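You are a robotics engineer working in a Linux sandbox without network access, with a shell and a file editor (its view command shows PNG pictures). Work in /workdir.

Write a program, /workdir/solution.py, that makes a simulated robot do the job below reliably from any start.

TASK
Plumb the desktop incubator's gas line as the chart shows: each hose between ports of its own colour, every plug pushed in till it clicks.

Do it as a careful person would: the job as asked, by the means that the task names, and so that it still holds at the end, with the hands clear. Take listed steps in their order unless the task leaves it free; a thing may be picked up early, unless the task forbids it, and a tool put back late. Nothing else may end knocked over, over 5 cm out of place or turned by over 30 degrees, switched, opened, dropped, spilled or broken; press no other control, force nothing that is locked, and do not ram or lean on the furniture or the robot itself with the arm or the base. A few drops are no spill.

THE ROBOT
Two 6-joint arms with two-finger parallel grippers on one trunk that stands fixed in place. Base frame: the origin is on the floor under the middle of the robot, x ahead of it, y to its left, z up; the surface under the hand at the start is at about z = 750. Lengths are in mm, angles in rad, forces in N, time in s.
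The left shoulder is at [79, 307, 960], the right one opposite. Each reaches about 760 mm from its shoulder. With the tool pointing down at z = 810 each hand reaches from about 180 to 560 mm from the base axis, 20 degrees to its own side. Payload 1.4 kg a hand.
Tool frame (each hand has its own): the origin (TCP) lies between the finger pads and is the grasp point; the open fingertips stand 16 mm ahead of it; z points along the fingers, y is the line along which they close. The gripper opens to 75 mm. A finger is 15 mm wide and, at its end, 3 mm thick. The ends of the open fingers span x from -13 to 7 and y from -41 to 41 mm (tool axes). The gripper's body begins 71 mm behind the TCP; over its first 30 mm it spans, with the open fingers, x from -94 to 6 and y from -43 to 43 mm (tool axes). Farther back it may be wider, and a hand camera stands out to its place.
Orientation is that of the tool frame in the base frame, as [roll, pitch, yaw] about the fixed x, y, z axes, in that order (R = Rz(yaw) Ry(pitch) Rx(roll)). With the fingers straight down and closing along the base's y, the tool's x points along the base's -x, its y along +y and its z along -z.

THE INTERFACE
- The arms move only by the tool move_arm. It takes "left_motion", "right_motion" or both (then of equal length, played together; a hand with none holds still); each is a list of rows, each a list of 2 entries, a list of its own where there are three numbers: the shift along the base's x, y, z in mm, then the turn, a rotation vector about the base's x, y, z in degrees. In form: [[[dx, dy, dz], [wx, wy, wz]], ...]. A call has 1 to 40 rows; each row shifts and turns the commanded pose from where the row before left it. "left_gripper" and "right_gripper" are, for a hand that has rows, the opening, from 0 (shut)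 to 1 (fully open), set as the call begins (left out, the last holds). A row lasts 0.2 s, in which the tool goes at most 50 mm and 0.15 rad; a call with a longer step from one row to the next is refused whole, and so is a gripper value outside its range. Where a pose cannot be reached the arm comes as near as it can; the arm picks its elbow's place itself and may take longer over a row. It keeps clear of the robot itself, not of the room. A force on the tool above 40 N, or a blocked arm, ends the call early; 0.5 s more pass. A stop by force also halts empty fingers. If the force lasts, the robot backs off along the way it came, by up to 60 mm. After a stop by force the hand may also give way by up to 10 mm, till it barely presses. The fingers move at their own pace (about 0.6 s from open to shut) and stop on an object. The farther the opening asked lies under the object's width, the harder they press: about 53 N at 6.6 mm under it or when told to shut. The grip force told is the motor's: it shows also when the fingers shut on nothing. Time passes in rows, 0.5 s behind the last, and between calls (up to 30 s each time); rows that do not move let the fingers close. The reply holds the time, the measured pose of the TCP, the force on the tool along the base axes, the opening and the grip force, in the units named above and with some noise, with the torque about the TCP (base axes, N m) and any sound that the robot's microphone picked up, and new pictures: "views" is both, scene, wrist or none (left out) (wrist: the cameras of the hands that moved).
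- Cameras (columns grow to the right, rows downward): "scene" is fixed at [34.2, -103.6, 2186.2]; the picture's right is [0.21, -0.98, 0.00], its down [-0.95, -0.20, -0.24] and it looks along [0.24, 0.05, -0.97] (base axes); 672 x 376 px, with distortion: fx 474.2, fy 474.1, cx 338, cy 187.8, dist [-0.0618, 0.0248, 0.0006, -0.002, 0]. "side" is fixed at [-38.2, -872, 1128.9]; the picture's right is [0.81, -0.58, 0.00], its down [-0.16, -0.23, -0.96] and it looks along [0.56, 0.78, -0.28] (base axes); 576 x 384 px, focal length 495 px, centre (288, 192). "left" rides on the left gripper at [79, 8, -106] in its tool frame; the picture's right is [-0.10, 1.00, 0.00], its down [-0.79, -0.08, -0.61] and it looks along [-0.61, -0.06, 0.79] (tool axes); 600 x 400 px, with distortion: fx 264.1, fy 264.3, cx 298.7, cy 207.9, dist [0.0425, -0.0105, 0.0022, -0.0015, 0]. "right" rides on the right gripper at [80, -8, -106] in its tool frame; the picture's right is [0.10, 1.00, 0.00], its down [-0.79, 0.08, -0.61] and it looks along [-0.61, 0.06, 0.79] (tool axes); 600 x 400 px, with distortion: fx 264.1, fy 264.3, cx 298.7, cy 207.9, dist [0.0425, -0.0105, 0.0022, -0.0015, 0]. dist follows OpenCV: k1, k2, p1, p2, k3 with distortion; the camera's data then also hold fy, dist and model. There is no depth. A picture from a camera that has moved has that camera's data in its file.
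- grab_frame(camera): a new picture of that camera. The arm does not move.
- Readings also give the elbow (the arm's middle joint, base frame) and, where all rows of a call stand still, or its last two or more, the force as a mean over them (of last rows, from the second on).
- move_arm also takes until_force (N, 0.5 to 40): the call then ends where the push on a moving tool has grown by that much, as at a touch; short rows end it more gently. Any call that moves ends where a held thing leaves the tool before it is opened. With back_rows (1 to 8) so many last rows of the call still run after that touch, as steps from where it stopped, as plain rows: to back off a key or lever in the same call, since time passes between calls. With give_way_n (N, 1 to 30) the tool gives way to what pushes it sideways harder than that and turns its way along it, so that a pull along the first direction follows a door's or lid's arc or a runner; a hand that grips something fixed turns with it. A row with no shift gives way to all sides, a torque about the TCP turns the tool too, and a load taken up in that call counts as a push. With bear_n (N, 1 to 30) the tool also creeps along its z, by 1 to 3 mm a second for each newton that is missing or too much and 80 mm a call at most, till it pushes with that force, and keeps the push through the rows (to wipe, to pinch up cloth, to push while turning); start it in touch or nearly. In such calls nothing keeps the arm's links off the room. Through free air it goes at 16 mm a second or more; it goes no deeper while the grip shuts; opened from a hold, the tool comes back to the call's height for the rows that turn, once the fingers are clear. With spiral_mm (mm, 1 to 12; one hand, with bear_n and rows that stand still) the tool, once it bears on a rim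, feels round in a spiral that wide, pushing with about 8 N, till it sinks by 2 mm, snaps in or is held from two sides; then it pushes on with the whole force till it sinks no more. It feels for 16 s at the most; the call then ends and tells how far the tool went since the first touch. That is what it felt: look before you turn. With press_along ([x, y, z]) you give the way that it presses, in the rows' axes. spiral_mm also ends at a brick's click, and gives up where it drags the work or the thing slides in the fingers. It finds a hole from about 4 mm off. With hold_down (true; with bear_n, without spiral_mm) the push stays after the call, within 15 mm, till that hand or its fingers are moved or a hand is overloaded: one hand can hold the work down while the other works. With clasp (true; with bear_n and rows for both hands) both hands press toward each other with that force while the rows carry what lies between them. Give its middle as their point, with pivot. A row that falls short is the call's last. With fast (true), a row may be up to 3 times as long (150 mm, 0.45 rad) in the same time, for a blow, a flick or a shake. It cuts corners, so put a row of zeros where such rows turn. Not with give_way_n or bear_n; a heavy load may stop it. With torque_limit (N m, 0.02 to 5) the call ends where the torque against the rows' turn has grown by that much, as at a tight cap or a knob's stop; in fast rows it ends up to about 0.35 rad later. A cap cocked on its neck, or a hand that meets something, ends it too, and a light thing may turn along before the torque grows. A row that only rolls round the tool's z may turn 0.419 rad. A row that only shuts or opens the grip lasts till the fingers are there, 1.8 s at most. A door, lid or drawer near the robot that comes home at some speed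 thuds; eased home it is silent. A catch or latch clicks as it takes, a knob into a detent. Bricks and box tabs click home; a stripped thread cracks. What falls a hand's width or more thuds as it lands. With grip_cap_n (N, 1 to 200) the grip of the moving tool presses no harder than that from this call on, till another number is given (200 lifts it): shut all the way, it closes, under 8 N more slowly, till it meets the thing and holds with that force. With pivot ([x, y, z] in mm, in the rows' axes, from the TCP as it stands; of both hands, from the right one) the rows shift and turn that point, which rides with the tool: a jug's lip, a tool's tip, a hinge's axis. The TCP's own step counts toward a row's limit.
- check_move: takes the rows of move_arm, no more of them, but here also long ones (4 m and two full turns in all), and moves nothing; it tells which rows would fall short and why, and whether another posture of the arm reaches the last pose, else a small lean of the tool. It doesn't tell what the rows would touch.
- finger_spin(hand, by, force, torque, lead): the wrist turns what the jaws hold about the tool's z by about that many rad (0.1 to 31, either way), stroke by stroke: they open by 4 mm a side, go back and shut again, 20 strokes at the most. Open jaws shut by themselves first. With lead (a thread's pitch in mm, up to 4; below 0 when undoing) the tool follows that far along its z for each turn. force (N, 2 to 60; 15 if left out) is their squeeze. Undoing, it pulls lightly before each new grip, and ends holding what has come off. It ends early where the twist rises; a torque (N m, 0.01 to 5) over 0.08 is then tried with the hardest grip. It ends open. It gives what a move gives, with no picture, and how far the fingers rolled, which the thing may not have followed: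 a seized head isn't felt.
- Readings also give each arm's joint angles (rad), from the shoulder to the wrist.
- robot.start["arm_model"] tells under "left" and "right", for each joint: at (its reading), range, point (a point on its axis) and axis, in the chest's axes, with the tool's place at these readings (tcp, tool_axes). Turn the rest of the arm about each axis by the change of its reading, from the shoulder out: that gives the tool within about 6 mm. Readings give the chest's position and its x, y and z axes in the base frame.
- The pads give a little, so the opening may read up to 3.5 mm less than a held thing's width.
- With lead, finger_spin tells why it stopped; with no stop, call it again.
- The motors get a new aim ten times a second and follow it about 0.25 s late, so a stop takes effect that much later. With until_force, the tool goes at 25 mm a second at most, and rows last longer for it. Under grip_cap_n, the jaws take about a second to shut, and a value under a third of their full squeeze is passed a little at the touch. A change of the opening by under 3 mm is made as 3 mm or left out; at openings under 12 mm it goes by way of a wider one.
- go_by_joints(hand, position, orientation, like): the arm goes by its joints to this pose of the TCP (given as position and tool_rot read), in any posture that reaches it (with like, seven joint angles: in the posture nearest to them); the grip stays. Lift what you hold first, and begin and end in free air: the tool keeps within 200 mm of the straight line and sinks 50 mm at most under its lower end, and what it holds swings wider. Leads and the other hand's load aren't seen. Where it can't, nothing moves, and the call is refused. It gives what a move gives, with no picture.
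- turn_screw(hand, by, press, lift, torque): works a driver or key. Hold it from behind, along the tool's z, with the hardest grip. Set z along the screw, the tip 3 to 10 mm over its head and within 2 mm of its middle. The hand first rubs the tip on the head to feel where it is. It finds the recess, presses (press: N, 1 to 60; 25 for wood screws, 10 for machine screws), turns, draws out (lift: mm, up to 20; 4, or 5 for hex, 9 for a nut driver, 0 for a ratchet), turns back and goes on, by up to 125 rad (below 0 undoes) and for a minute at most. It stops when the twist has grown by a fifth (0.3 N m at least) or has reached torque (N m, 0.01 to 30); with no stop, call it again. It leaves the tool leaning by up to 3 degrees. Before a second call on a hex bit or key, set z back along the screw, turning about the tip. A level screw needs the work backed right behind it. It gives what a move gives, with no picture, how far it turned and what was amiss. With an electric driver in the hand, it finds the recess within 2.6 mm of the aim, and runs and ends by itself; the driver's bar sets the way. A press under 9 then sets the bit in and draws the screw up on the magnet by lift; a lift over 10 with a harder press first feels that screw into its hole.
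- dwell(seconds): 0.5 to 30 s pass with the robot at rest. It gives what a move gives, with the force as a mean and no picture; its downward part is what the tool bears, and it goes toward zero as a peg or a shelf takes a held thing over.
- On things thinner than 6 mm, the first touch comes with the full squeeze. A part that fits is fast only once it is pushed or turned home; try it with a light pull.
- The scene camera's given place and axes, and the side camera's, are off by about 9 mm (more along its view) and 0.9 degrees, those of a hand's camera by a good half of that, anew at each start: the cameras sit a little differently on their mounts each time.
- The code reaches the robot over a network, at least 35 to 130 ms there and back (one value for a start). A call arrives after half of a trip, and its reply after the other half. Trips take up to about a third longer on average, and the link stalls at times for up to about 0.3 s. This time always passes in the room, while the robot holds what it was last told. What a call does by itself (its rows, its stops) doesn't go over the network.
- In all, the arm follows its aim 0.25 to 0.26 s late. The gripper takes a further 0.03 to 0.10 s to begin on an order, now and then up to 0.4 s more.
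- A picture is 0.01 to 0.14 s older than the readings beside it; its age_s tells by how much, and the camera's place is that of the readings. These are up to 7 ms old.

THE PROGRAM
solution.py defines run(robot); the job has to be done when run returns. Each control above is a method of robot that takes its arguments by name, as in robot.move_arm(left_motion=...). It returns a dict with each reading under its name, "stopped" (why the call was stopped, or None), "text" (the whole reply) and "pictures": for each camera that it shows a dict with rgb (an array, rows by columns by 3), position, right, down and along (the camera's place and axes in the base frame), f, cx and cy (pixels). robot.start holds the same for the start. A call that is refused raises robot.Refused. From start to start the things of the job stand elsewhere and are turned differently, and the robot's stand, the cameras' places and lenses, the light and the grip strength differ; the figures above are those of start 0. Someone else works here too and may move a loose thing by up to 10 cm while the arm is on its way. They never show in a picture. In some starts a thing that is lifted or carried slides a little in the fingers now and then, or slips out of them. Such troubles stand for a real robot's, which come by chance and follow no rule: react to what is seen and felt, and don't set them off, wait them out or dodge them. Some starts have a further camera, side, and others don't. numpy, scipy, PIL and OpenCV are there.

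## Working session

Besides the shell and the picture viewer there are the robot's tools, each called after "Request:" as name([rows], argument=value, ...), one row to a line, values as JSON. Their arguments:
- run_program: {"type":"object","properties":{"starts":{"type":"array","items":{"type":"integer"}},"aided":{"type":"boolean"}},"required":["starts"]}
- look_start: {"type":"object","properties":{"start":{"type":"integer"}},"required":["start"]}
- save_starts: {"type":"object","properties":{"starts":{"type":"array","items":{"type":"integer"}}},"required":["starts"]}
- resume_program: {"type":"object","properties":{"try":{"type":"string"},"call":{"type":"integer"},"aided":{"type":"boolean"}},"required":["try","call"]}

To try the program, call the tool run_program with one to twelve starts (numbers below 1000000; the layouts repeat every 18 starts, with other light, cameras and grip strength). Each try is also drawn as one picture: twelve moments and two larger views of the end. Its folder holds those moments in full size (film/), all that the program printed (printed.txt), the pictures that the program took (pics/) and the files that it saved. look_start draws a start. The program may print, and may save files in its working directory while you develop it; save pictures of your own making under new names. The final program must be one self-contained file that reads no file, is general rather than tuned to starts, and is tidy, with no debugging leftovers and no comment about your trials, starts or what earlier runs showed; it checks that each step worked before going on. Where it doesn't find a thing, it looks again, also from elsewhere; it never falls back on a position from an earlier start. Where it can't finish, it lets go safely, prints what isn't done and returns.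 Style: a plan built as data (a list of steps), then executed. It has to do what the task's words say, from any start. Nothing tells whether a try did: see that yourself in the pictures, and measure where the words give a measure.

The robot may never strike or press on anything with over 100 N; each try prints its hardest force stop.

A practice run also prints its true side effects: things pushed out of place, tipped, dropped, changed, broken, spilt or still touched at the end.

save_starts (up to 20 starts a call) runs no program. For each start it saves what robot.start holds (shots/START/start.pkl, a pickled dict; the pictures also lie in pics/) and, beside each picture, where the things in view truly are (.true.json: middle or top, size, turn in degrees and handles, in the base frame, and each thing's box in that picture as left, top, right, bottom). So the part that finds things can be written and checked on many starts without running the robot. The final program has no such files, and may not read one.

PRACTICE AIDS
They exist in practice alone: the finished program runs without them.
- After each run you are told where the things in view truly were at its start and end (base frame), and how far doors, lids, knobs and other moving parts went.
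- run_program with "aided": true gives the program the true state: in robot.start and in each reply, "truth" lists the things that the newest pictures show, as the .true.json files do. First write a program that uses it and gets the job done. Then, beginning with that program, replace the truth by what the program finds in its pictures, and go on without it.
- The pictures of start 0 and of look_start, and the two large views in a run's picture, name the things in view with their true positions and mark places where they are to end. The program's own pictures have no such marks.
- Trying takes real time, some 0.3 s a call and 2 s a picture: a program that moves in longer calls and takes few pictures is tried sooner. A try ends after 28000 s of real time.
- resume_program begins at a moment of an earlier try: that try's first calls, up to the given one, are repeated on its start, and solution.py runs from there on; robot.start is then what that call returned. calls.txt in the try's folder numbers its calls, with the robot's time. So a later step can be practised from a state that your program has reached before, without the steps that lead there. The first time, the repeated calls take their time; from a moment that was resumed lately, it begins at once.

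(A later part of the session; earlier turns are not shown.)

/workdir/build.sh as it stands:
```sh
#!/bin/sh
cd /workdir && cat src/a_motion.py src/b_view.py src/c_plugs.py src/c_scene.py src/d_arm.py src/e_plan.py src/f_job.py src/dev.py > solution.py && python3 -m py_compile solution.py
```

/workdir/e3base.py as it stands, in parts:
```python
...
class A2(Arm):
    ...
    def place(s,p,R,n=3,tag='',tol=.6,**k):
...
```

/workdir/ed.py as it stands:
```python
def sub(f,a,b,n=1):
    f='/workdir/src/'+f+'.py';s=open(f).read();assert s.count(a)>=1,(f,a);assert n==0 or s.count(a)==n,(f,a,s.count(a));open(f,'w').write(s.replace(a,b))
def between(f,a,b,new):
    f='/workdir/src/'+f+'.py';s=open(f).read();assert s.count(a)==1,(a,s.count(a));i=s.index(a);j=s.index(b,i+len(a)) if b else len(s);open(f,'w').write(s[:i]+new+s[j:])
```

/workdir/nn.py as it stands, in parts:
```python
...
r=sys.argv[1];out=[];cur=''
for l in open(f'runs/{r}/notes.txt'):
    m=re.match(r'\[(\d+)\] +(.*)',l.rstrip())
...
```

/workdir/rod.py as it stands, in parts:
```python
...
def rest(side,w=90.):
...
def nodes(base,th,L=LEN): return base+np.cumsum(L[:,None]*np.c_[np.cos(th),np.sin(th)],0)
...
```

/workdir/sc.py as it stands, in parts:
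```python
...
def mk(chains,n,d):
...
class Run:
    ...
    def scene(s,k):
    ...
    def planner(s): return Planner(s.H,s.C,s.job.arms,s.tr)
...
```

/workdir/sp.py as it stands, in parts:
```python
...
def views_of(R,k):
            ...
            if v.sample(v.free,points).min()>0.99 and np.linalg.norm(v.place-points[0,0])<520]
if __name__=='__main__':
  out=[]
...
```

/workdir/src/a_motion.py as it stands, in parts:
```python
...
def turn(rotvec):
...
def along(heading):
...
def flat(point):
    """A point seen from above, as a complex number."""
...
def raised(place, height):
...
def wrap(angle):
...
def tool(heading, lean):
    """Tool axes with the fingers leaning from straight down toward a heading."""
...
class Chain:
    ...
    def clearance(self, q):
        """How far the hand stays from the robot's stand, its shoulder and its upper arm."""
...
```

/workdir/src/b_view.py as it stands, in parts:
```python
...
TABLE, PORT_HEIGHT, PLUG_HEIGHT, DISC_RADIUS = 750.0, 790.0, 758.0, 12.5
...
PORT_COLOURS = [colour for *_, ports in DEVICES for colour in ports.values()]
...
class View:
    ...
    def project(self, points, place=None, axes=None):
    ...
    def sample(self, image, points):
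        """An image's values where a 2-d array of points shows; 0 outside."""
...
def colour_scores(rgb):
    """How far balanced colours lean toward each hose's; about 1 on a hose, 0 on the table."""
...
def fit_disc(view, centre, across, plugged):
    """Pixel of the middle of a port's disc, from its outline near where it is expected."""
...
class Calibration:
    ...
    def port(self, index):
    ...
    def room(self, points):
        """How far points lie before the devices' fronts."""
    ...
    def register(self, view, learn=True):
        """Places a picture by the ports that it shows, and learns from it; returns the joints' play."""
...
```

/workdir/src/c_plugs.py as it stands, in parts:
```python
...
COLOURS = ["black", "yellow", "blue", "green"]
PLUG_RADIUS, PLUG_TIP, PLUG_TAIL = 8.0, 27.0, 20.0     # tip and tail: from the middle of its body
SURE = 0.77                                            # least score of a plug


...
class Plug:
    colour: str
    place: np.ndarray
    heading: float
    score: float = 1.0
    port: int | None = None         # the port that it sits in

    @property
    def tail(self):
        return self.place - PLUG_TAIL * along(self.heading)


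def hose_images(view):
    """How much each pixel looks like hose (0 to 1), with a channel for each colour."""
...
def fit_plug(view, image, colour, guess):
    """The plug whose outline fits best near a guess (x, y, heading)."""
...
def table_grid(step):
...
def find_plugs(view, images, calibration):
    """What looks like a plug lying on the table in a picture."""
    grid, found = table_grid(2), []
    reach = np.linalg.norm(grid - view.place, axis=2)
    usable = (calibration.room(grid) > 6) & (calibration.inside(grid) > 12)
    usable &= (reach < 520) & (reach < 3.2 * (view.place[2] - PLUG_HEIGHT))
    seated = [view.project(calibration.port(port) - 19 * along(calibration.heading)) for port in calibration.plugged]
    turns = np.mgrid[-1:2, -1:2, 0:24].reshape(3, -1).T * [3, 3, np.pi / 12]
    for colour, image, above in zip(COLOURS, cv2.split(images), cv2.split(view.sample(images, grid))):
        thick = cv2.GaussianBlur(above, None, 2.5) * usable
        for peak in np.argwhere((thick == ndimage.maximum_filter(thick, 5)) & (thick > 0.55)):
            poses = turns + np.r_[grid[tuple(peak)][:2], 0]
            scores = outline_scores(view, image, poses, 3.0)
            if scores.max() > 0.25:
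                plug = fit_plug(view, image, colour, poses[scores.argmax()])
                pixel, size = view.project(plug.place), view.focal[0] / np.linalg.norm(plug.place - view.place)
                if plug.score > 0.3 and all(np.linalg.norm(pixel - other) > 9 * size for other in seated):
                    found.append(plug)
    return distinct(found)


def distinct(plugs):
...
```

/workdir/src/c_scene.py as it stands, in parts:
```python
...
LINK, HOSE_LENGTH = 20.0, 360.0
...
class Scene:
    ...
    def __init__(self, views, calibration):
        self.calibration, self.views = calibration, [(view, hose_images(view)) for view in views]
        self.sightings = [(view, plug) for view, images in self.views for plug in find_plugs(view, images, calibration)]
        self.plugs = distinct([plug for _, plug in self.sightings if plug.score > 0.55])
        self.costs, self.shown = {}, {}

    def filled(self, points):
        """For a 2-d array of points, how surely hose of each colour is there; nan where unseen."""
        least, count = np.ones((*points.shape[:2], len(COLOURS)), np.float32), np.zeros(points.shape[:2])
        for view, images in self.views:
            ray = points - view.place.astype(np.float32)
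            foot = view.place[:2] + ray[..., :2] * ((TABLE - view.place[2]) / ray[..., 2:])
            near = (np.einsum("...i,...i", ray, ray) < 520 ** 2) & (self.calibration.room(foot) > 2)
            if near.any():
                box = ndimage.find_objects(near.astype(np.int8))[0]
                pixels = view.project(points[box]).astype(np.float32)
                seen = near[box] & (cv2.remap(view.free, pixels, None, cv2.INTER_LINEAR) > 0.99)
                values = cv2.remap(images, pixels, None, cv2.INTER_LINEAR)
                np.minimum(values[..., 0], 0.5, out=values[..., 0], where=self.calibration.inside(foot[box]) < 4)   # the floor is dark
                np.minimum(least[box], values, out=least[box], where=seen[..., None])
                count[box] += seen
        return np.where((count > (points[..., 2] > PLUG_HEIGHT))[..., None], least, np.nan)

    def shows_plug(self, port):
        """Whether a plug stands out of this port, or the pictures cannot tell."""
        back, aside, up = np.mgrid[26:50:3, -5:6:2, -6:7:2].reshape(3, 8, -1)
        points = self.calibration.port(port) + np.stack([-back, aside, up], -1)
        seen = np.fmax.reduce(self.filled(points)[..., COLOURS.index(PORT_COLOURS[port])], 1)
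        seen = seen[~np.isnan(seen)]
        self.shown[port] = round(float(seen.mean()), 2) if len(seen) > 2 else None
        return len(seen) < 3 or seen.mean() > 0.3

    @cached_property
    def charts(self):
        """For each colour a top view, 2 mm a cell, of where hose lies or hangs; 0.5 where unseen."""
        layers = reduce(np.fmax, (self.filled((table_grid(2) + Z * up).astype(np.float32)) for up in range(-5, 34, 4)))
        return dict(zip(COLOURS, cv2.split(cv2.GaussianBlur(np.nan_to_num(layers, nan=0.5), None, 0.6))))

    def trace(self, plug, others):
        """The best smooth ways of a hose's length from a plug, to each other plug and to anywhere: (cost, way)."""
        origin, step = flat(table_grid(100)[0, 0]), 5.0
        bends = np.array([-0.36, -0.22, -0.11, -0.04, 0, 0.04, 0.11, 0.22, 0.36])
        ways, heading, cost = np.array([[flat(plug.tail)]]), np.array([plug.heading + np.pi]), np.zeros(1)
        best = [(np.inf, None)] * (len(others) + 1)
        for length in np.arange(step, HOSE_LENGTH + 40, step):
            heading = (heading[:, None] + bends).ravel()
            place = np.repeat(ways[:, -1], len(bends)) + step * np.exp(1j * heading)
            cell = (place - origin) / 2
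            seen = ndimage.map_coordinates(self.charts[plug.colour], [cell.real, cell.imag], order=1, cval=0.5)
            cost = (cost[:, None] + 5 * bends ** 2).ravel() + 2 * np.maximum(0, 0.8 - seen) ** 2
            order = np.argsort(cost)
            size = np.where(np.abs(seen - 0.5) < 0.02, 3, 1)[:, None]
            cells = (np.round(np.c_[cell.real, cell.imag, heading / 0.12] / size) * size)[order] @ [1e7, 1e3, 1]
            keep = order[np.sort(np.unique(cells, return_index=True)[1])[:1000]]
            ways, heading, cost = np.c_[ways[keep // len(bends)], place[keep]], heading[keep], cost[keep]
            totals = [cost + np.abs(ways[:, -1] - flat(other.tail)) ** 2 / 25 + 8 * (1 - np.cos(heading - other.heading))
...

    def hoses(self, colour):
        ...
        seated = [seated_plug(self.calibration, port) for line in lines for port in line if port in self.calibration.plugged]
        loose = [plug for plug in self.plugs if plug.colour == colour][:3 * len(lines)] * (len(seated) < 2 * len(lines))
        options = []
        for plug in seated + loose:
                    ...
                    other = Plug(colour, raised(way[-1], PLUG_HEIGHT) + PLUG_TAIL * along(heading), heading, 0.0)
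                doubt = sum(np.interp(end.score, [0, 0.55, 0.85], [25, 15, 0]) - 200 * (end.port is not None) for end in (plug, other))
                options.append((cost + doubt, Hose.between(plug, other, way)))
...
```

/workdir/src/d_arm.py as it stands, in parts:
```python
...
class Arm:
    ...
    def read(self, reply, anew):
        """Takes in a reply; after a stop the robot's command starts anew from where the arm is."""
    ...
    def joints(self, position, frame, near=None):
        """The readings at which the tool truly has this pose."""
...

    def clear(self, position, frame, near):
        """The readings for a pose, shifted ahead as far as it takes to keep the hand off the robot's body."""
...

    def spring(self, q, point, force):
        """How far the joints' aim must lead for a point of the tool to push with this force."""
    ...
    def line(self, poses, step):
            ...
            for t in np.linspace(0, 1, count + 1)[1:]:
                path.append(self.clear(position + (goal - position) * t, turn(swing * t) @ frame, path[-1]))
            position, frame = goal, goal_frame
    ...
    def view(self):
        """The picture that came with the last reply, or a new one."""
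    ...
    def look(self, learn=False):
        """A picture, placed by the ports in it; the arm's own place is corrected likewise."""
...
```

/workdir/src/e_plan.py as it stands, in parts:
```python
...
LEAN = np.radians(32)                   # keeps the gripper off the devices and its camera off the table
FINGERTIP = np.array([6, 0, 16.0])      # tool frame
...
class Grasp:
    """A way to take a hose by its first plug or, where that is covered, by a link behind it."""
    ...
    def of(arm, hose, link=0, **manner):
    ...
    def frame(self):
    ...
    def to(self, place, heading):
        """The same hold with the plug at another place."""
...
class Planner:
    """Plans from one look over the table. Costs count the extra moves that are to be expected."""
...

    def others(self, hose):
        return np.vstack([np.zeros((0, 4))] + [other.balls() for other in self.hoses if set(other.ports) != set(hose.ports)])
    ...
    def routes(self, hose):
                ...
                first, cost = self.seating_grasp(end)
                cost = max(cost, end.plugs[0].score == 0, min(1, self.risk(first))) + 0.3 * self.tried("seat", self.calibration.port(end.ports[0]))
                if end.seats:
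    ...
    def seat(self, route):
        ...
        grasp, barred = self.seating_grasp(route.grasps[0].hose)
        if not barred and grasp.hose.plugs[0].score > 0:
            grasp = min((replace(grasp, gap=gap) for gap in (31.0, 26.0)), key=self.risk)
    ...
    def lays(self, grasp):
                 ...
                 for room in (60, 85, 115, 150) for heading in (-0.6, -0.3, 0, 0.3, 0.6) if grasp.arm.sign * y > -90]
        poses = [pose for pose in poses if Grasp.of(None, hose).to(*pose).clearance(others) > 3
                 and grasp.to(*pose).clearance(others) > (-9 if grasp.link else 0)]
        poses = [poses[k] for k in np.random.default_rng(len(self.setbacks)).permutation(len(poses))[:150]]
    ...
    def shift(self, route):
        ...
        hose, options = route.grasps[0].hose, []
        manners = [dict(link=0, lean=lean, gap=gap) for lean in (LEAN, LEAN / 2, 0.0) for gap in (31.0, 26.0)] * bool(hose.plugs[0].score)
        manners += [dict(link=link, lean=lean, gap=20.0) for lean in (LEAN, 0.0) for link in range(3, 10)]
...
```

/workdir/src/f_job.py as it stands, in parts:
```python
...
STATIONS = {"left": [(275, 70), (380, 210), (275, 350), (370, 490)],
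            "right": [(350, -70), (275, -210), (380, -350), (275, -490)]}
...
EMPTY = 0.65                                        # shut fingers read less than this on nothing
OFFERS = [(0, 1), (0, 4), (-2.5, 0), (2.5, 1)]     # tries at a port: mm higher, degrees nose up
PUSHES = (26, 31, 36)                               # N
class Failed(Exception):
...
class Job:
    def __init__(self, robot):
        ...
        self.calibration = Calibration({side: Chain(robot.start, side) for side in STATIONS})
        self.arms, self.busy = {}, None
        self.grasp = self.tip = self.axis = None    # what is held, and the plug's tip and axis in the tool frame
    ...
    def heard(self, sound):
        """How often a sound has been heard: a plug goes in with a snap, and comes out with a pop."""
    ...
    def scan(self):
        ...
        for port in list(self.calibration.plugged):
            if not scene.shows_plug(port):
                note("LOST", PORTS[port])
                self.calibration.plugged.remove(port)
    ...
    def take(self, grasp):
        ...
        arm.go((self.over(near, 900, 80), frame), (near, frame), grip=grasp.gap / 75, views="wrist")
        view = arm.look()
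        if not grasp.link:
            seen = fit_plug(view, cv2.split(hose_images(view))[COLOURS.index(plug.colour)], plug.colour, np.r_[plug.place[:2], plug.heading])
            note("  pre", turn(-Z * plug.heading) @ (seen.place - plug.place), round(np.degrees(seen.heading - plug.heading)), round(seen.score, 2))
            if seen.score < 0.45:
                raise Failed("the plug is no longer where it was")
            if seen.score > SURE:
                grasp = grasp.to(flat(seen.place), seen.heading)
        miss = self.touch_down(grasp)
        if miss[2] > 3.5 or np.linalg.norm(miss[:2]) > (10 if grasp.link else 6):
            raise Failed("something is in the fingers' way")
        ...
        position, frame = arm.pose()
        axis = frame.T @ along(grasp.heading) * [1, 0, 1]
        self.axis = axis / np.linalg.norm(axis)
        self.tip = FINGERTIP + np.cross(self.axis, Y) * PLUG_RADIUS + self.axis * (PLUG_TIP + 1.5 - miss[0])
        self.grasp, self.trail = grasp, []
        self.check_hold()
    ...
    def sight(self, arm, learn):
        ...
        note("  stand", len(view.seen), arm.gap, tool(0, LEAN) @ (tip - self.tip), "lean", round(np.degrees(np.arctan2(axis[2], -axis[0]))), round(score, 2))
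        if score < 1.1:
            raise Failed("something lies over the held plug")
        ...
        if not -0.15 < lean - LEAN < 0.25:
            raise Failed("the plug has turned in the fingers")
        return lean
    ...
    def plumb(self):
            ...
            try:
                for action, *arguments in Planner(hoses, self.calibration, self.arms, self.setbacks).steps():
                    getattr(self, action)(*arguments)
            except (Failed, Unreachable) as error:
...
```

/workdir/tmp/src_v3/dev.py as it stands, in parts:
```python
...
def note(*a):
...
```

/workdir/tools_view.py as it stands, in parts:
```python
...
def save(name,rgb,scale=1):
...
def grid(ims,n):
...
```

View /workdir/tmp/a.png

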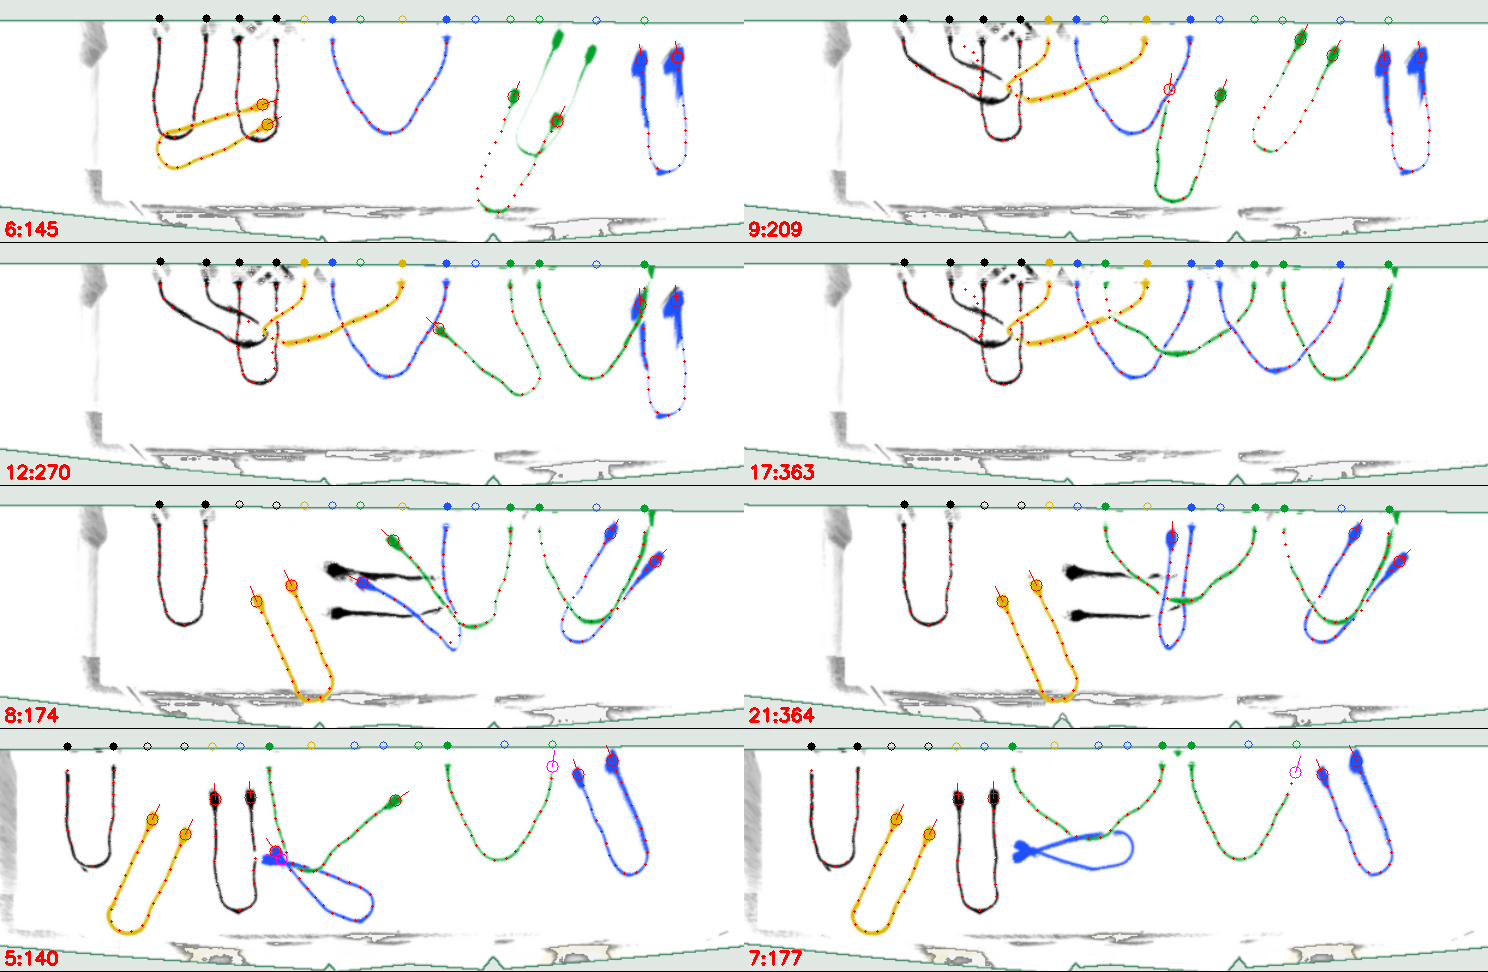

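```bash
cd /workdir && cat > er.py <<'E'
exec(open('sp.py').read().split("\nif __name__")[0])
for r in sys.argv[1:]:
    R=Run(r);E={}
    for k in range(0,len(R.K),2):
        V=views_of(R,k);T=[t for v in V for t in R.L[v.index]['d']['truth'] if 'plug' in t['name']]
        for v in V:
            st=int(np.argmin([abs(y-R.L[v.index]['d'][v.side+'_position'][1]) for x,y in STATIONS[v.side]]))
            n=sum(fit_disc(v,R.C.port(p),along(R.C.heading+np.pi/2),p in R.C.plugged) is not None for p in range(14))
            E.setdefault((v.side[0],st),[[],[]])[1].append(n)
            for p in find_plugs(v,hose_images(v),R.C):
                if p.score>.85:
                    e=min((p.place-t['centre'] for t in T),key=np.linalg.norm)
                    if np.linalg.norm(e)<20 and abs(e[2])<1: E[v.side[0],st][0].append(e[:2])
    print(r[9:],R.C.state[0].round(),round(R.C.state[1]*1e3),' | '.join(f"{k[0]}{k[1]} n{min(e[1])}-{max(e[1])} "+('%.0f,%.0f±%.1f'%(*np.mean(e[0],0),np.std(e[0],0).max()) if e[0] else '') for k,e in sorted(E.items())))
E
python3 er.py 023_start{2,4,6,7} > tmp/o1 & python3 er.py 023_start{8,9,12,15}; wait; cat tmp/o1
```

```text
8 539.0 -8 l0 n4-5 -12,-3±1.4 | l1 n4-5 -12,-3±1.6 | l2 n1-2 -11,-2±1.6 | l3 n1-2 -13,-1±1.1 | r0 n4-6 -12,-3±1.6 | r1 n2-4 -12,-3±1.6 | r2 n3-4 -14,-3±1.5 | r3 n0-1 -16,-5±0.8
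9 548.0 1 l0 n2-4 -7,-0±1.1 | l1 n3-5 -6,1±0.8 | l2 n0-1 -6,1±0.7 | l3 n1-2 -6,2±1.2 | r0 n4-5 -6,0±0.8 | r1 n2-2 -6,1±1.0 | r2 n1-2 -7,0±0.7 | r3 n1-1 
12 553.0 -39 l0 n4-6 6,-10±5.2 | l1 n3-4 6,-10±5.2 | l2 n2-4 6,-10±3.1 | l3 n2-2 9,-10±1.9 | r0 n3-4 6,-10±4.8 | r1 n1-2 1,-9±2.0 | r2 n1-1 -4,-10±0.9 | r3 n0-1 
15 540.0 -6 l0 n3-5 -11,-2±2.4 | l1 n4-5 -11,-1±2.1 | l2 n2-2 -11,1±1.9 | l3 n1-2 -10,1±2.3 | r0 n5-6 -12,-1±1.8 | r1 n2-2 -13,-1±1.1 | r2 n3-3 -13,-3±1.1 | r3 n0-0 -16,-5±1.2
2 553.0 -7 l0 n3-4 1,-4±2.2 | l1 n3-3 1,-3±1.5 | l2 n0-0 1,-3±1.9 | l3 n1-2 1,-2±0.8 | r0 n3-5 -0,-3±1.8 | r1 n1-2 -0,-3±1.5 | r2 n1-1 -2,-5±1.4 | r3 n1-1 
4 535.0 18 l0 n5-6 -18,6±2.2 | l1 n6-6 -18,6±1.7 | l2 n3-3  | l3 n0-3  | r0 n3-5 -18,7±1.6 | r1 n0-2 -17,7±1.6 | r2 n1-1 -18,6±1.6 | r3 n0-1 
6 560.0 -30 l0 n3-5 10,-13±5.6 | l1 n3-5 10,-13±5.3 | l2 n2-3 13,-12±3.9 | l3 n1-2 14,-11±2.3 | r0 n4-6 8,-13±4.3 | r1 n1-2 4,-13±1.9 | r2 n1-2 2,-14±1.4 | r3 n0-1 
7 546.0 4 l0 n4-6 -9,0±1.1 | l1 n6-6 -9,1±1.1 | l2 n2-3 -9,-0±1.6 | l3 n2-2 -9,2±0.7 | r0 n2-4 -9,0±1.1 | r1 n1-3 -7,0±1.9 | r2 n1-1 -8,1±0.6 | r3 n0-1 
```

```bash
cd /workdir && cat > bk.py <<'E'
exec(open('sp.py').read().split("\nif __name__")[0])
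ims=[];S={}
for r in ['023_start%d'%s for s in (2,4,6,7,8,9,12,15)]:
    R=Run(r);V=views_of(R,0)
    pre=[int(l.split()[0][1:-1]) for l in open(f'runs/{r}/notes.txt') if ' pre ' in l and float(l.split()[-1])<.8][:1]
    for v in V:
        im=hose_images(v);light = cv2.blur(cv2.dilate(v.rgb.min(2), np.ones((61, 61))), (41, 41));rel=v.rgb/np.maximum(light,.3)[...,None]
        sc=colour_scores(rel);pen=1.5*np.maximum(0,np.max([sc[c] for c in COLOURS[1:]],0)-.25)
        for p in find_plugs(v,im,R.C):
            if p.colour=='black' and p.score>.5:
                for lv in (.62,.55,.5,.45):
                    b=(np.clip(1.6*((lv-rel.max(-1))/.35-pen)-.3,0,1)*v.free).astype(np.float32)
                    S.setdefault((r,lv),[]).append(fit_plug(v,b,'black',np.r_[p.place[:2],p.heading]).score)
                x,y=v.project(p.place).astype(int)
                if min(x,y)>25 and x<575 and y<375 and len(S[r,.62])<4:
                    a=np.vstack([np.clip(rel[y-22:y+22,x-22:x+22],0,1),np.repeat(im[y-22:y+22,x-22:x+22,:1],3,2)]);a=cv2.resize(up((255*a).astype(np.uint8)),None,fx=2.6,fy=2.6);cv2.putText(a,'%.2f'%p.score,(2,12),0,.45,(255,0,0));ims.append(a)
    print(r,[('%.2f/%.2f'%(np.median(S[r,lv]),np.max(S[r,lv]))) for lv in (.62,.55,.5,.45)])
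save('tmp/a.png',grid(ims,12))
E
python3 bk.py
```

```text
023_start2 ['0.92/0.98', '0.95/0.99', '0.95/0.98', '0.87/0.96']
023_start4 ['0.86/0.95', '0.94/0.97', '0.96/0.99', '0.95/0.98']
023_start6 ['0.97/0.99', '0.91/0.97', '0.74/0.96', '0.51/0.92']
023_start7 ['0.95/0.99', '0.94/0.99', '0.90/0.97', '0.78/0.92']
023_start8 ['0.91/0.98', '0.95/1.00', '0.95/0.99', '0.93/0.97']
023_start9 ['0.89/0.96', '0.94/0.98', '0.95/0.98', '0.93/0.99']
023_start12 ['0.95/0.99', '0.96/0.99', '0.93/0.99', '0.87/0.95']
023_start15 ['0.92/1.00', '0.97/1.00', '0.95/0.99', '0.90/0.98']
```

View /workdir/tmp/a.png

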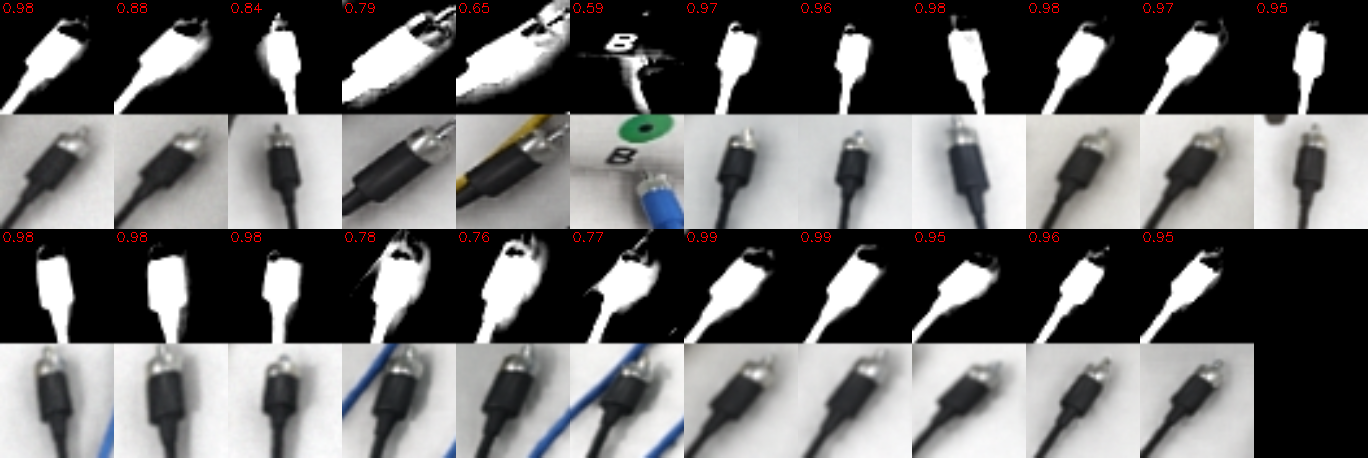

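```bash
cd /workdir && python3 - <<'E'
from ed import *
between('c_plugs','def hose_images','def table_grid','''def hose_images(view):
    """How much each pixel looks like hose (0 to 1), with a channel for each colour."""
    light = cv2.blur(cv2.dilate(view.rgb.min(2), np.ones((61, 61))), (41, 41))
    scores = colour_scores(view.rgb / np.maximum(light, 0.3)[..., None])
    scores["black"] -= 1.5 * np.maximum(0, np.max([scores[c] for c in ("yellow", "blue", "green")], 0) - 0.25)
    scores["black"] -= np.maximum(0, cv2.dilate(cv2.blur(scores["black"] * view.free, (3, 3)), np.ones((15, 15))) - 1.05)   # shadows
    return cv2.merge([np.clip(1.6 * scores[colour] - 0.3, 0, 1) * view.free for colour in COLOURS])


def plug_height(dip):
    """Height of the middle of a plug that rests on its collar with its nose dipped by an angle."""
    return PLUG_HEIGHT + 14 * np.sin(dip)


def outline_scores(view, image, poses, margin, dip=0.0):
    """How well a plug's outline at each pose (x, y, heading) parts its colour from the rest."""
    middle = np.c_[poses[:, :2], np.full(len(poses), plug_height(dip))]
    axis = raised(np.exp(1j * poses[:, 2]) * np.cos(dip), -np.sin(dip))
    sight = view.place - middle
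    sight /= np.linalg.norm(sight, axis=1, keepdims=True)
    side = np.cross(axis, sight)
    slant = np.linalg.norm(side, axis=1, keepdims=True)
    side /= slant
    facing = np.cross(side, axis)
    rear, ahead = facing * np.sign((sight * axis).sum(1, keepdims=True)), np.cross(sight, side)
    edges = [(s * axis + k * r * side, k * side) for k in (1, -1)
             for s, r in ((-8, 8), (-4, 8), (0, 8), (4, 8), (8, 8))]
    edges += [(10 * axis + 8 * (np.sin(a) * side + np.cos(a) * facing), ahead) for a in np.linspace(-0.8, 0.8, 6)]
    edges += [(-10 * axis + 8 * (np.sin(a) * side + np.cos(a) * rear), 0.7 * (np.sign(a) * side - ahead))
              for a in (-1.0, -0.8, 0.8, 1.0)]
    edges += [(s * axis + k * r * side, k * side) for k in (1, -1) for s, r in ((-20, 3.3), (-25, 2.5), (-30, 2.5))]
    points, normals = (np.stack(part, 1) for part in zip(*edges))
    points = points + middle[:, None]
    inside, outside = (view.sample(image, points + k * margin * normals) for k in (-1, 1))
    return (inside - outside * (1 + 0.5 * (inside < outside))).mean(1)


def fit_plug(view, image, colour, guess, dip=0.0):
    """The plug whose outline fits best near a guess (x, y, heading)."""
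    pose, steps = np.array(guess, float), np.mgrid[-2:3, -2:3, -2:3].reshape(3, -1).T
    for size, margin in ((1.6, 2.5), (0.8, 2.0), (0.35, 1.6)):
        poses = pose + steps * size * [1, 1, 0.06]
        pose = poses[outline_scores(view, image, poses, margin, dip).argmax()]
    return Plug(colour, np.r_[pose[:2], plug_height(dip)], wrap(pose[2]), outline_scores(view, image, pose[None], 2.2, dip)[0])


''')
E
./build.sh; cat > pg.py <<'E'
# pre-grasp fits with dips
exec(open('sp.py').read().split("\nif __name__")[0])
import re
def pres(r):
    R=Run(r);N=open(f'runs/{r}/notes.txt').read().split('\n')
    for j,l in enumerate(N):
        if ' pre ' in l:
            t=next(x for x in N[j::-1] if 'TAKE' in x);m=re.search(r'TAKE (\w+) (\w+) \[(.*?)\] (-?\d+) .*lean (\d+)',t);i=int(l.split()[0][1:-1])
            nx=[x for x in N[j:j+9] if 'stand' in x or 'TAKE' in x];st=nx[0].split()[-2:] if nx and 'stand' in nx[0] else None
            k=max(k for k,e in enumerate(R.K) if e[0]<=i);C=R.C;C.state=R.K[k][2];C.plugged=set(R.K[k][3]);C.edges=R.K[k][5];C.spread=np.eye(len(C.state))*1e-9
            v=mk(C.chains,m[2],R.L[i]['d']);C.register(v,False)
            yield R,k,i,v,m[1],np.r_[np.array(m[3].split(),float),np.radians(float(m[4]))],float(l.split()[-1]),st
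if __name__=='__main__':
  for r in sys.argv[1:]:
    for R,k,i,v,col,g,old,st in pres(r):
        im=cv2.split(hose_images(v))[COLOURS.index(col)];o=[]
        for dip in np.radians([0,8,16,24]):
            sh=(v.place[:2]-g[:2])/(v.place[2]-758)*(plug_height(dip)-758);p=fit_plug(v,im,col,g+np.r_[sh,0],dip);o.append((p.score,outline_scores(v,im,np.r_[p.place[:2],p.heading][None],.8,dip)[0]))
        o=np.array(o)
        if old<.8 or (st and not 29<=int(st[0])<=33) or o[:,1].argmax(): print(r[9:],i,col,old,st,' '.join('%.2f'%x for x in o[:,0]),'|',' '.join('%.2f'%x for x in o[:,1]))
E
python3 pg.py 023_start{2,4,6,8} > tmp/o1 & python3 pg.py 023_start{9,12,15}; wait; cat tmp/o1
```

```text
9 330 black 0.69 ['31', '1.98'] 0.95 0.94 0.76 0.69 | 0.63 0.50 0.32 0.10
9 412 blue 0.98 ['37', '1.82'] 0.99 0.99 0.85 0.76 | 0.65 0.68 0.61 0.48
12 24 black 0.9 ['29', '2.16'] 0.87 0.89 0.75 0.63 | 0.43 0.45 0.22 0.26
12 90 black 0.74 ['30', '2.1'] 0.88 0.88 0.71 0.57 | 0.60 0.47 0.26 0.23
12 192 blue 1.0 ['25', '1.79'] 1.00 0.94 0.76 0.69 | 0.83 0.64 0.42 0.49
12 235 blue 0.97 None 0.97 0.98 0.98 0.95 | 0.71 0.78 0.81 0.67
12 338 yellow 0.9 ['37', '1.73'] 0.91 0.84 0.71 0.64 | 0.50 0.46 0.31 0.26
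12 396 blue 0.98 ['35', '1.97'] 0.98 0.99 0.86 0.76 | 0.69 0.71 0.60 0.41
15 44 black 0.66 ['32', '2.2'] 0.85 0.83 0.61 0.44 | 0.41 0.26 0.11 0.13
15 65 black 0.66 ['33', '2.29'] 0.80 0.76 0.58 0.54 | 0.34 0.26 0.30 0.14
15 87 black 0.74 ['31', '2.24'] 0.93 0.91 0.74 0.56 | 0.52 0.50 0.43 0.27
15 127 blue 0.99 ['33', '1.65'] 1.00 1.00 0.87 0.76 | 0.72 0.74 0.55 0.38
2 92 black 0.86 ['32', '2.04'] 0.94 0.95 0.86 0.66 | 0.49 0.51 0.36 0.28
2 115 blue 0.99 ['32', '1.91'] 1.00 1.00 0.86 0.76 | 0.69 0.69 0.56 0.33
2 179 blue 1.0 None 1.00 1.00 1.00 0.99 | 0.84 0.87 0.87 0.64
2 305 black 0.73 ['31', '2.21'] 0.94 0.94 0.80 0.72 | 0.71 0.58 0.35 0.20
2 413 yellow 0.88 ['39', '1.58'] 0.90 0.89 0.79 0.62 | 0.46 0.49 0.37 0.28
2 461 yellow 1.0 None 1.00 1.00 1.00 0.94 | 0.86 0.89 0.79 0.58
4 215 yellow 0.99 ['34', '2.18'] 0.99 0.93 0.77 0.68 | 0.75 0.64 0.48 0.44
4 287 black 0.64 ['31', '2.26'] 0.91 0.86 0.56 0.63 | 0.59 0.42 0.22 0.32
4 309 black 0.67 ['32', '2.05'] 0.80 0.75 0.66 0.49 | 0.32 0.13 0.17 0.18
4 327 blue 0.96 ['37', '1.89'] 0.97 0.99 0.89 0.77 | 0.66 0.68 0.53 0.47
6 305 yellow 0.95 ['42', '1.38'] 0.95 0.98 0.88 0.73 | 0.59 0.65 0.54 0.53
6 379 blue 0.96 ['37', '2.07'] 0.96 0.97 0.81 0.75 | 0.62 0.62 0.53 0.41
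8 24 black 0.65 ['32', '2.15'] 0.83 0.82 0.68 0.54 | 0.42 0.32 0.30 0.30
8 82 green 0.99 ['27', '2.18'] 0.99 0.91 0.75 0.68 | 0.75 0.60 0.44 0.45
8 102 green 0.83 ['40', '1.22'] 0.84 0.92 0.89 0.72 | 0.50 0.57 0.53 0.44
8 417 blue 0.94 ['37', '1.93'] 0.94 0.98 0.92 0.76 | 0.58 0.67 0.53 0.50
8 546 black 0.61 ['32', '2.09'] 0.77 0.73 0.57 0.41 | 0.34 0.24 0.28 0.09
```

```bash
cd /workdir && python3 - <<'E'
from ed import *
sub('c_plugs','''SURE = 0.77                                            # least score of a plug
''','''SURE, LIKELY, FAINT = 0.74, 0.58, 0.35                 # scores of a plug's outline
''')
sub('c_plugs','''    port: int | None = None         # the port that it sits in
''','''    port: int | None = None         # the port that it sits in
    dip: float = 0.0                # its nose dips where its hose lies on another
''')
sub('c_plugs','''    return Plug(colour, np.r_[pose[:2], plug_height(dip)], wrap(pose[2]), outline_scores(view, image, pose[None], 2.2, dip)[0])
''','''    score = outline_scores(view, image, pose[None], 2.2, dip)[0]
    return Plug(colour, np.r_[pose[:2], plug_height(dip)], wrap(pose[2]), score, dip=dip)


def refit_plug(view, plug):
    """A plug as a close look shows it."""
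    image, ray = cv2.split(hose_images(view))[COLOURS.index(plug.colour)], view.place - plug.place
    fits = []
    for dip in np.radians([0, 10, 20]):
        place = plug.place + ray / ray[2] * (plug_height(dip) - plug.place[2])
        fits += [fit_plug(view, image, plug.colour, np.r_[place[:2], plug.heading + swing], dip) for swing in (0, -0.45, 0.45)]
    return max(fits, key=lambda fit: fit.score - 0.15 * fit.dip - 0.1 * abs(wrap(fit.heading - plug.heading)))
''')
sub('c_plugs','plug.score > 0.3 and','plug.score > FAINT and')
sub('c_scene','''        self.plugs = distinct([plug for _, plug in self.sightings if plug.score > 0.55])
''','''        self.plugs = distinct([plug for _, plug in self.sightings])
        self.widened = [(view, np.maximum(images, 0.65 * cv2.dilate(images, np.ones((5, 5))))) for view, images in self.views]
''')
sub('c_scene','''        for view, images in self.views:
            ray''','''        for view, images in self.widened:
            ray''')
between('c_scene','    def shows_plug','    @cached_property','''    def plug_shown(self, port):
        """How surely a plug stands out of this port; 1 if the pictures cannot tell."""
        back, aside, up = np.mgrid[26:50:3, -6:7:2, -6:7:2].reshape(3, 8, -1)
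        points, channel = self.calibration.port(port) + np.stack([-back, aside, up], -1), COLOURS.index(PORT_COLOURS[port])
        return np.mean([view.sample(images, points)[..., channel].max(1).mean() for view, images in self.views
                        if view.sample(view.free, points).min() > 0.99 and np.linalg.norm(view.place - points[0, 0]) < SIGHT] or 1)

''')
sub('c_scene','520 ** 2','SIGHT ** 2')
sub('c_plugs','reach < 520','reach < SIGHT')
sub('c_plugs','SURE, LIKELY','SIGHT = 520.0                                          # how far a hand camera makes out a hose\nSURE, LIKELY')
sub('c_scene','''        loose = [plug for plug in self.plugs if plug.colour == colour][:3 * len(lines)] * (len(seated) < 2 * len(lines))
''','''        loose = [plug for plug in self.plugs if plug.colour == colour and self.charted(colour, flat(plug.place[None])) > 0.4]
        loose = loose[:2 * len(lines) - len(seated) + 3] * (len(seated) < 2 * len(lines))
''')
sub('c_scene','''    def trace(self''','''    def charted(self, colour, places):
        cell = (places - flat(table_grid(100)[0, 0])) / 2
        return ndimage.map_coordinates(self.charts[colour], [cell.real, cell.imag], order=1, cval=0.5)

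    def trace(self''')
sub('c_scene','''        origin, step = flat(table_grid(100)[0, 0]), 5.0
        bends = ''','''        step, bends = 5.0, ''')
sub('c_scene','''            cell = (place - origin) / 2
            seen = ndimage.map_coordinates(self.charts[plug.colour], [cell.real, cell.imag], order=1, cval=0.5)
''','''            seen = self.charted(plug.colour, place)
''')
sub('c_scene','np.c_[cell.real, cell.imag, heading / 0.12]','np.c_[place.real / 2, place.imag / 2, heading / 0.12]')
sub('c_scene','[0, 0.55, 0.85], [25, 15, 0]','[0, FAINT, LIKELY, 0.85], [25, 20, 14, 0]')
sub('e_plan','end.plugs[0].score == 0','end.plugs[0].score < LIKELY')
sub('e_plan','grasp.hose.plugs[0].score > 0:','grasp.hose.plugs[0].score >= LIKELY:')
sub('e_plan','* bool(hose.plugs[0].score)','* int(hose.plugs[0].score >= LIKELY)')
sub('e_plan','''        poses = [pose for pose in poses if Grasp.of(None, hose).to(*pose).clearance(others) > 3
''','''        poses = [pose for pose in poses if self.slack(grasp.to(*pose)) and Grasp.of(None, hose).to(*pose).clearance(others) > 3
''')
sub('e_plan','''    def others(self''','''    def slack(self, grasp):
        """Whether a hose that is seated at its far end is long enough for this hold, and for the carry to it."""
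        behind = grasp.spot - 1.5 * LINK * along(grasp.heading)
        places = np.array([behind, behind - X * max(0, grasp.room - self.calibration.room(grasp.spot))])
        return not grasp.hose.seats or np.hypot(np.abs(flat(places) - grasp.hose.nodes[19]).max(), 45) < 0.85 * LINK * (17 - grasp.link)

    def others(self''')
between('d_arm','    def clear(self','    def spring','''    def waypoint(self, position, frame, near):
        """The readings for a pose on the way, shifted as far as it takes to be within reach and off the robot's body."""
        for _ in range(12):
            try:
                q = self.joints(position, frame, near)
            except Unreachable:
                q = None
            if q is None or q[2] < 0.35:
                position = position + 10 * along(np.angle(flat(self.chain.points[0] - position)))
            elif self.chain.clearance(q) < 10:
                position = position + (13 - self.chain.clearance(q)) * X
            else:
                return q
        raise Unreachable

''')
sub('d_arm','path.append(self.clear(','path.append(self.waypoint(')
sub('f_job','''            if not scene.shows_plug(port):
''','''            scene.shown[port] = round(float(scene.plug_shown(port)), 2)
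            if scene.plug_shown(port) < (0.9 if self.heard("pop") else 0.6):
''')
between('f_job','''        if not grasp.link:
            seen =''','''        miss = self.touch_down''','''        if not grasp.link:
            seen = refit_plug(view, plug)
            note("  pre", turn(-Z * plug.heading) @ (seen.place - plug.place), round(np.degrees(seen.heading - plug.heading)), f"{round(seen.score, 2)}" + f"/dip{round(np.degrees(seen.dip))}" * bool(seen.dip))
            if seen.score < 0.45:
                raise Failed("the plug is no longer where it was")
            if seen.score > SURE:
                moved, dip = grasp.to(flat(seen.place), seen.heading), seen.dip * (grasp.lean == LEAN and not grasp.flip)
                grasp = next(filter(self.planner.fits, [replace(moved, lean=grasp.lean - dip), moved]), grasp.to(flat(seen.place), grasp.heading))
''')
sub('f_job','        view = arm.look()\n        if not','        view, dip = arm.look(), 0.0\n        if not')
between('f_job','''        axis = frame.T @ along(grasp.heading)''','''        self.grasp, self.trail = grasp''','''        level = frame.T @ along(grasp.heading) * [1, 0, 1]
        level /= np.linalg.norm(level)
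        self.axis = turn(Y * dip) @ level
        self.tip = FINGERTIP + np.cross(level, Y) * (plug_height(dip) - TABLE) + level * (1.5 - miss[0]) + PLUG_TIP * self.axis
''')
between('f_job','''        if score < 1.1:''','''            raise Failed("the plug has turned''','''        if score > 1.1:
            self.tip, self.axis = tip, axis
        lean = np.arctan2(self.axis[2], -self.axis[0])
        if not -0.15 < lean - LEAN < 0.36:
''')
sub('f_job','OFFERS = [(0, 1), (0, 4), (-2.5, 0), (2.5, 1)]     #','OFFERS = [(0, 1), (0, 4), (-2.5, 0), (2.5, 1), (1, 8)]     #')
sub('f_job','''            try:
                for action, *arguments in Planner(hoses, self.calibration, self.arms, self.setbacks).steps():''','''            self.planner = Planner(hoses, self.calibration, self.arms, self.setbacks)
            try:
                for action, *arguments in self.planner.steps():''')
sub('f_job','self.arms, self.busy = {}, None','self.arms, self.busy, self.planner = {}, None, None')
E
./build.sh; python3 - <<'E'
exec(open('sc.py').read().split("if __name__")[0])
f=tool(0,LEAN);lv=f.T@X;print(f@turn(Y*.3)@lv,f@np.cross(lv,Y))
E
python3 sc.py 023_start15 6 9 && cp tmp/a.png tmp/b.png && python3 sc.py 023_start8 8 21 && cp tmp/a.png tmp/c.png && python3 sc.py 023_start7 5 7 -p && python3 -c "
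import cv2,numpy as np
cv2.imwrite('tmp/a.png',np.vstack([cv2.imread(f'tmp/{n}.png') for n in 'bca']))"
```

```text
[ 1.   0.  -0.3] [0. 0. 1.]
5 {'black': [3, 5], 'yellow': [5], 'blue': [3, 29], 'green': [5, 27]} 7.6 1.4 [('take', ('right', [454.0, -39.0], -56, 0, 32, 31.0, False)), ('seat', 10, 0.0)]
[-1]    order 10:0.8 13:1.0 9:0.3 2:0.5 8+100:1.2 7-50:1.1
[-1]    costs [('seat', 0.0)]
7 {'black': [3, 4], 'yellow': [5], 'blue': [3, 44], 'green': [5, 31]} 7.0 6.2 [('take', ('right', [455.0, -281.0], -27, 4, 32, 20.0, False)), ('lay', ('right', [404.0, -258.0], -34, 4, 32, 20.0, False))]
[-1]    order 13:1.0 9:0.3 2:0.5 8:1.0 7-50:1.1
[-1]    costs [('lay', 0.76)]
```

View /workdir/tmp/a.png

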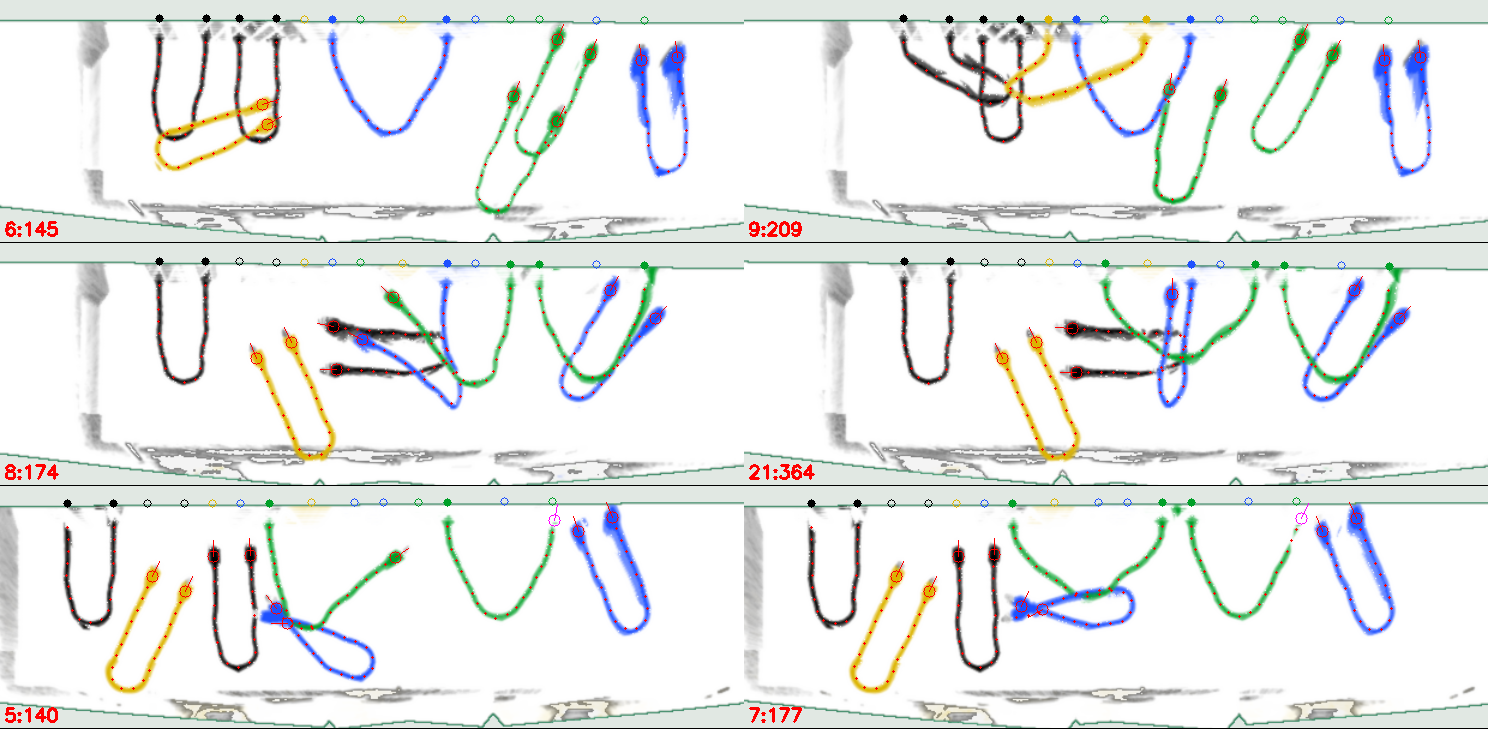

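```bash
cd /workdir && cat > bk2.py <<'E'
exec(open('sp.py').read().split("\nif __name__")[0])
R=Run('023_start8');V=views_of(R,21);ims=[]
x,y=np.mgrid[300:520,-200:110];P=np.stack([x,y,0*x+753.],-1)
for v in V:
    if np.linalg.norm(v.place-[400,-80,753])<540:
        a=np.clip(v.sample(v.rgb,P),0,1);b=np.repeat(v.sample(hose_images(v),P)[...,:1],3,2);ims.append((255*np.vstack([up(a),up(b)])).astype(np.uint8))
save('tmp/a.png',np.hstack(ims))
E
python3 bk2.py
```

```text
(no output)
```

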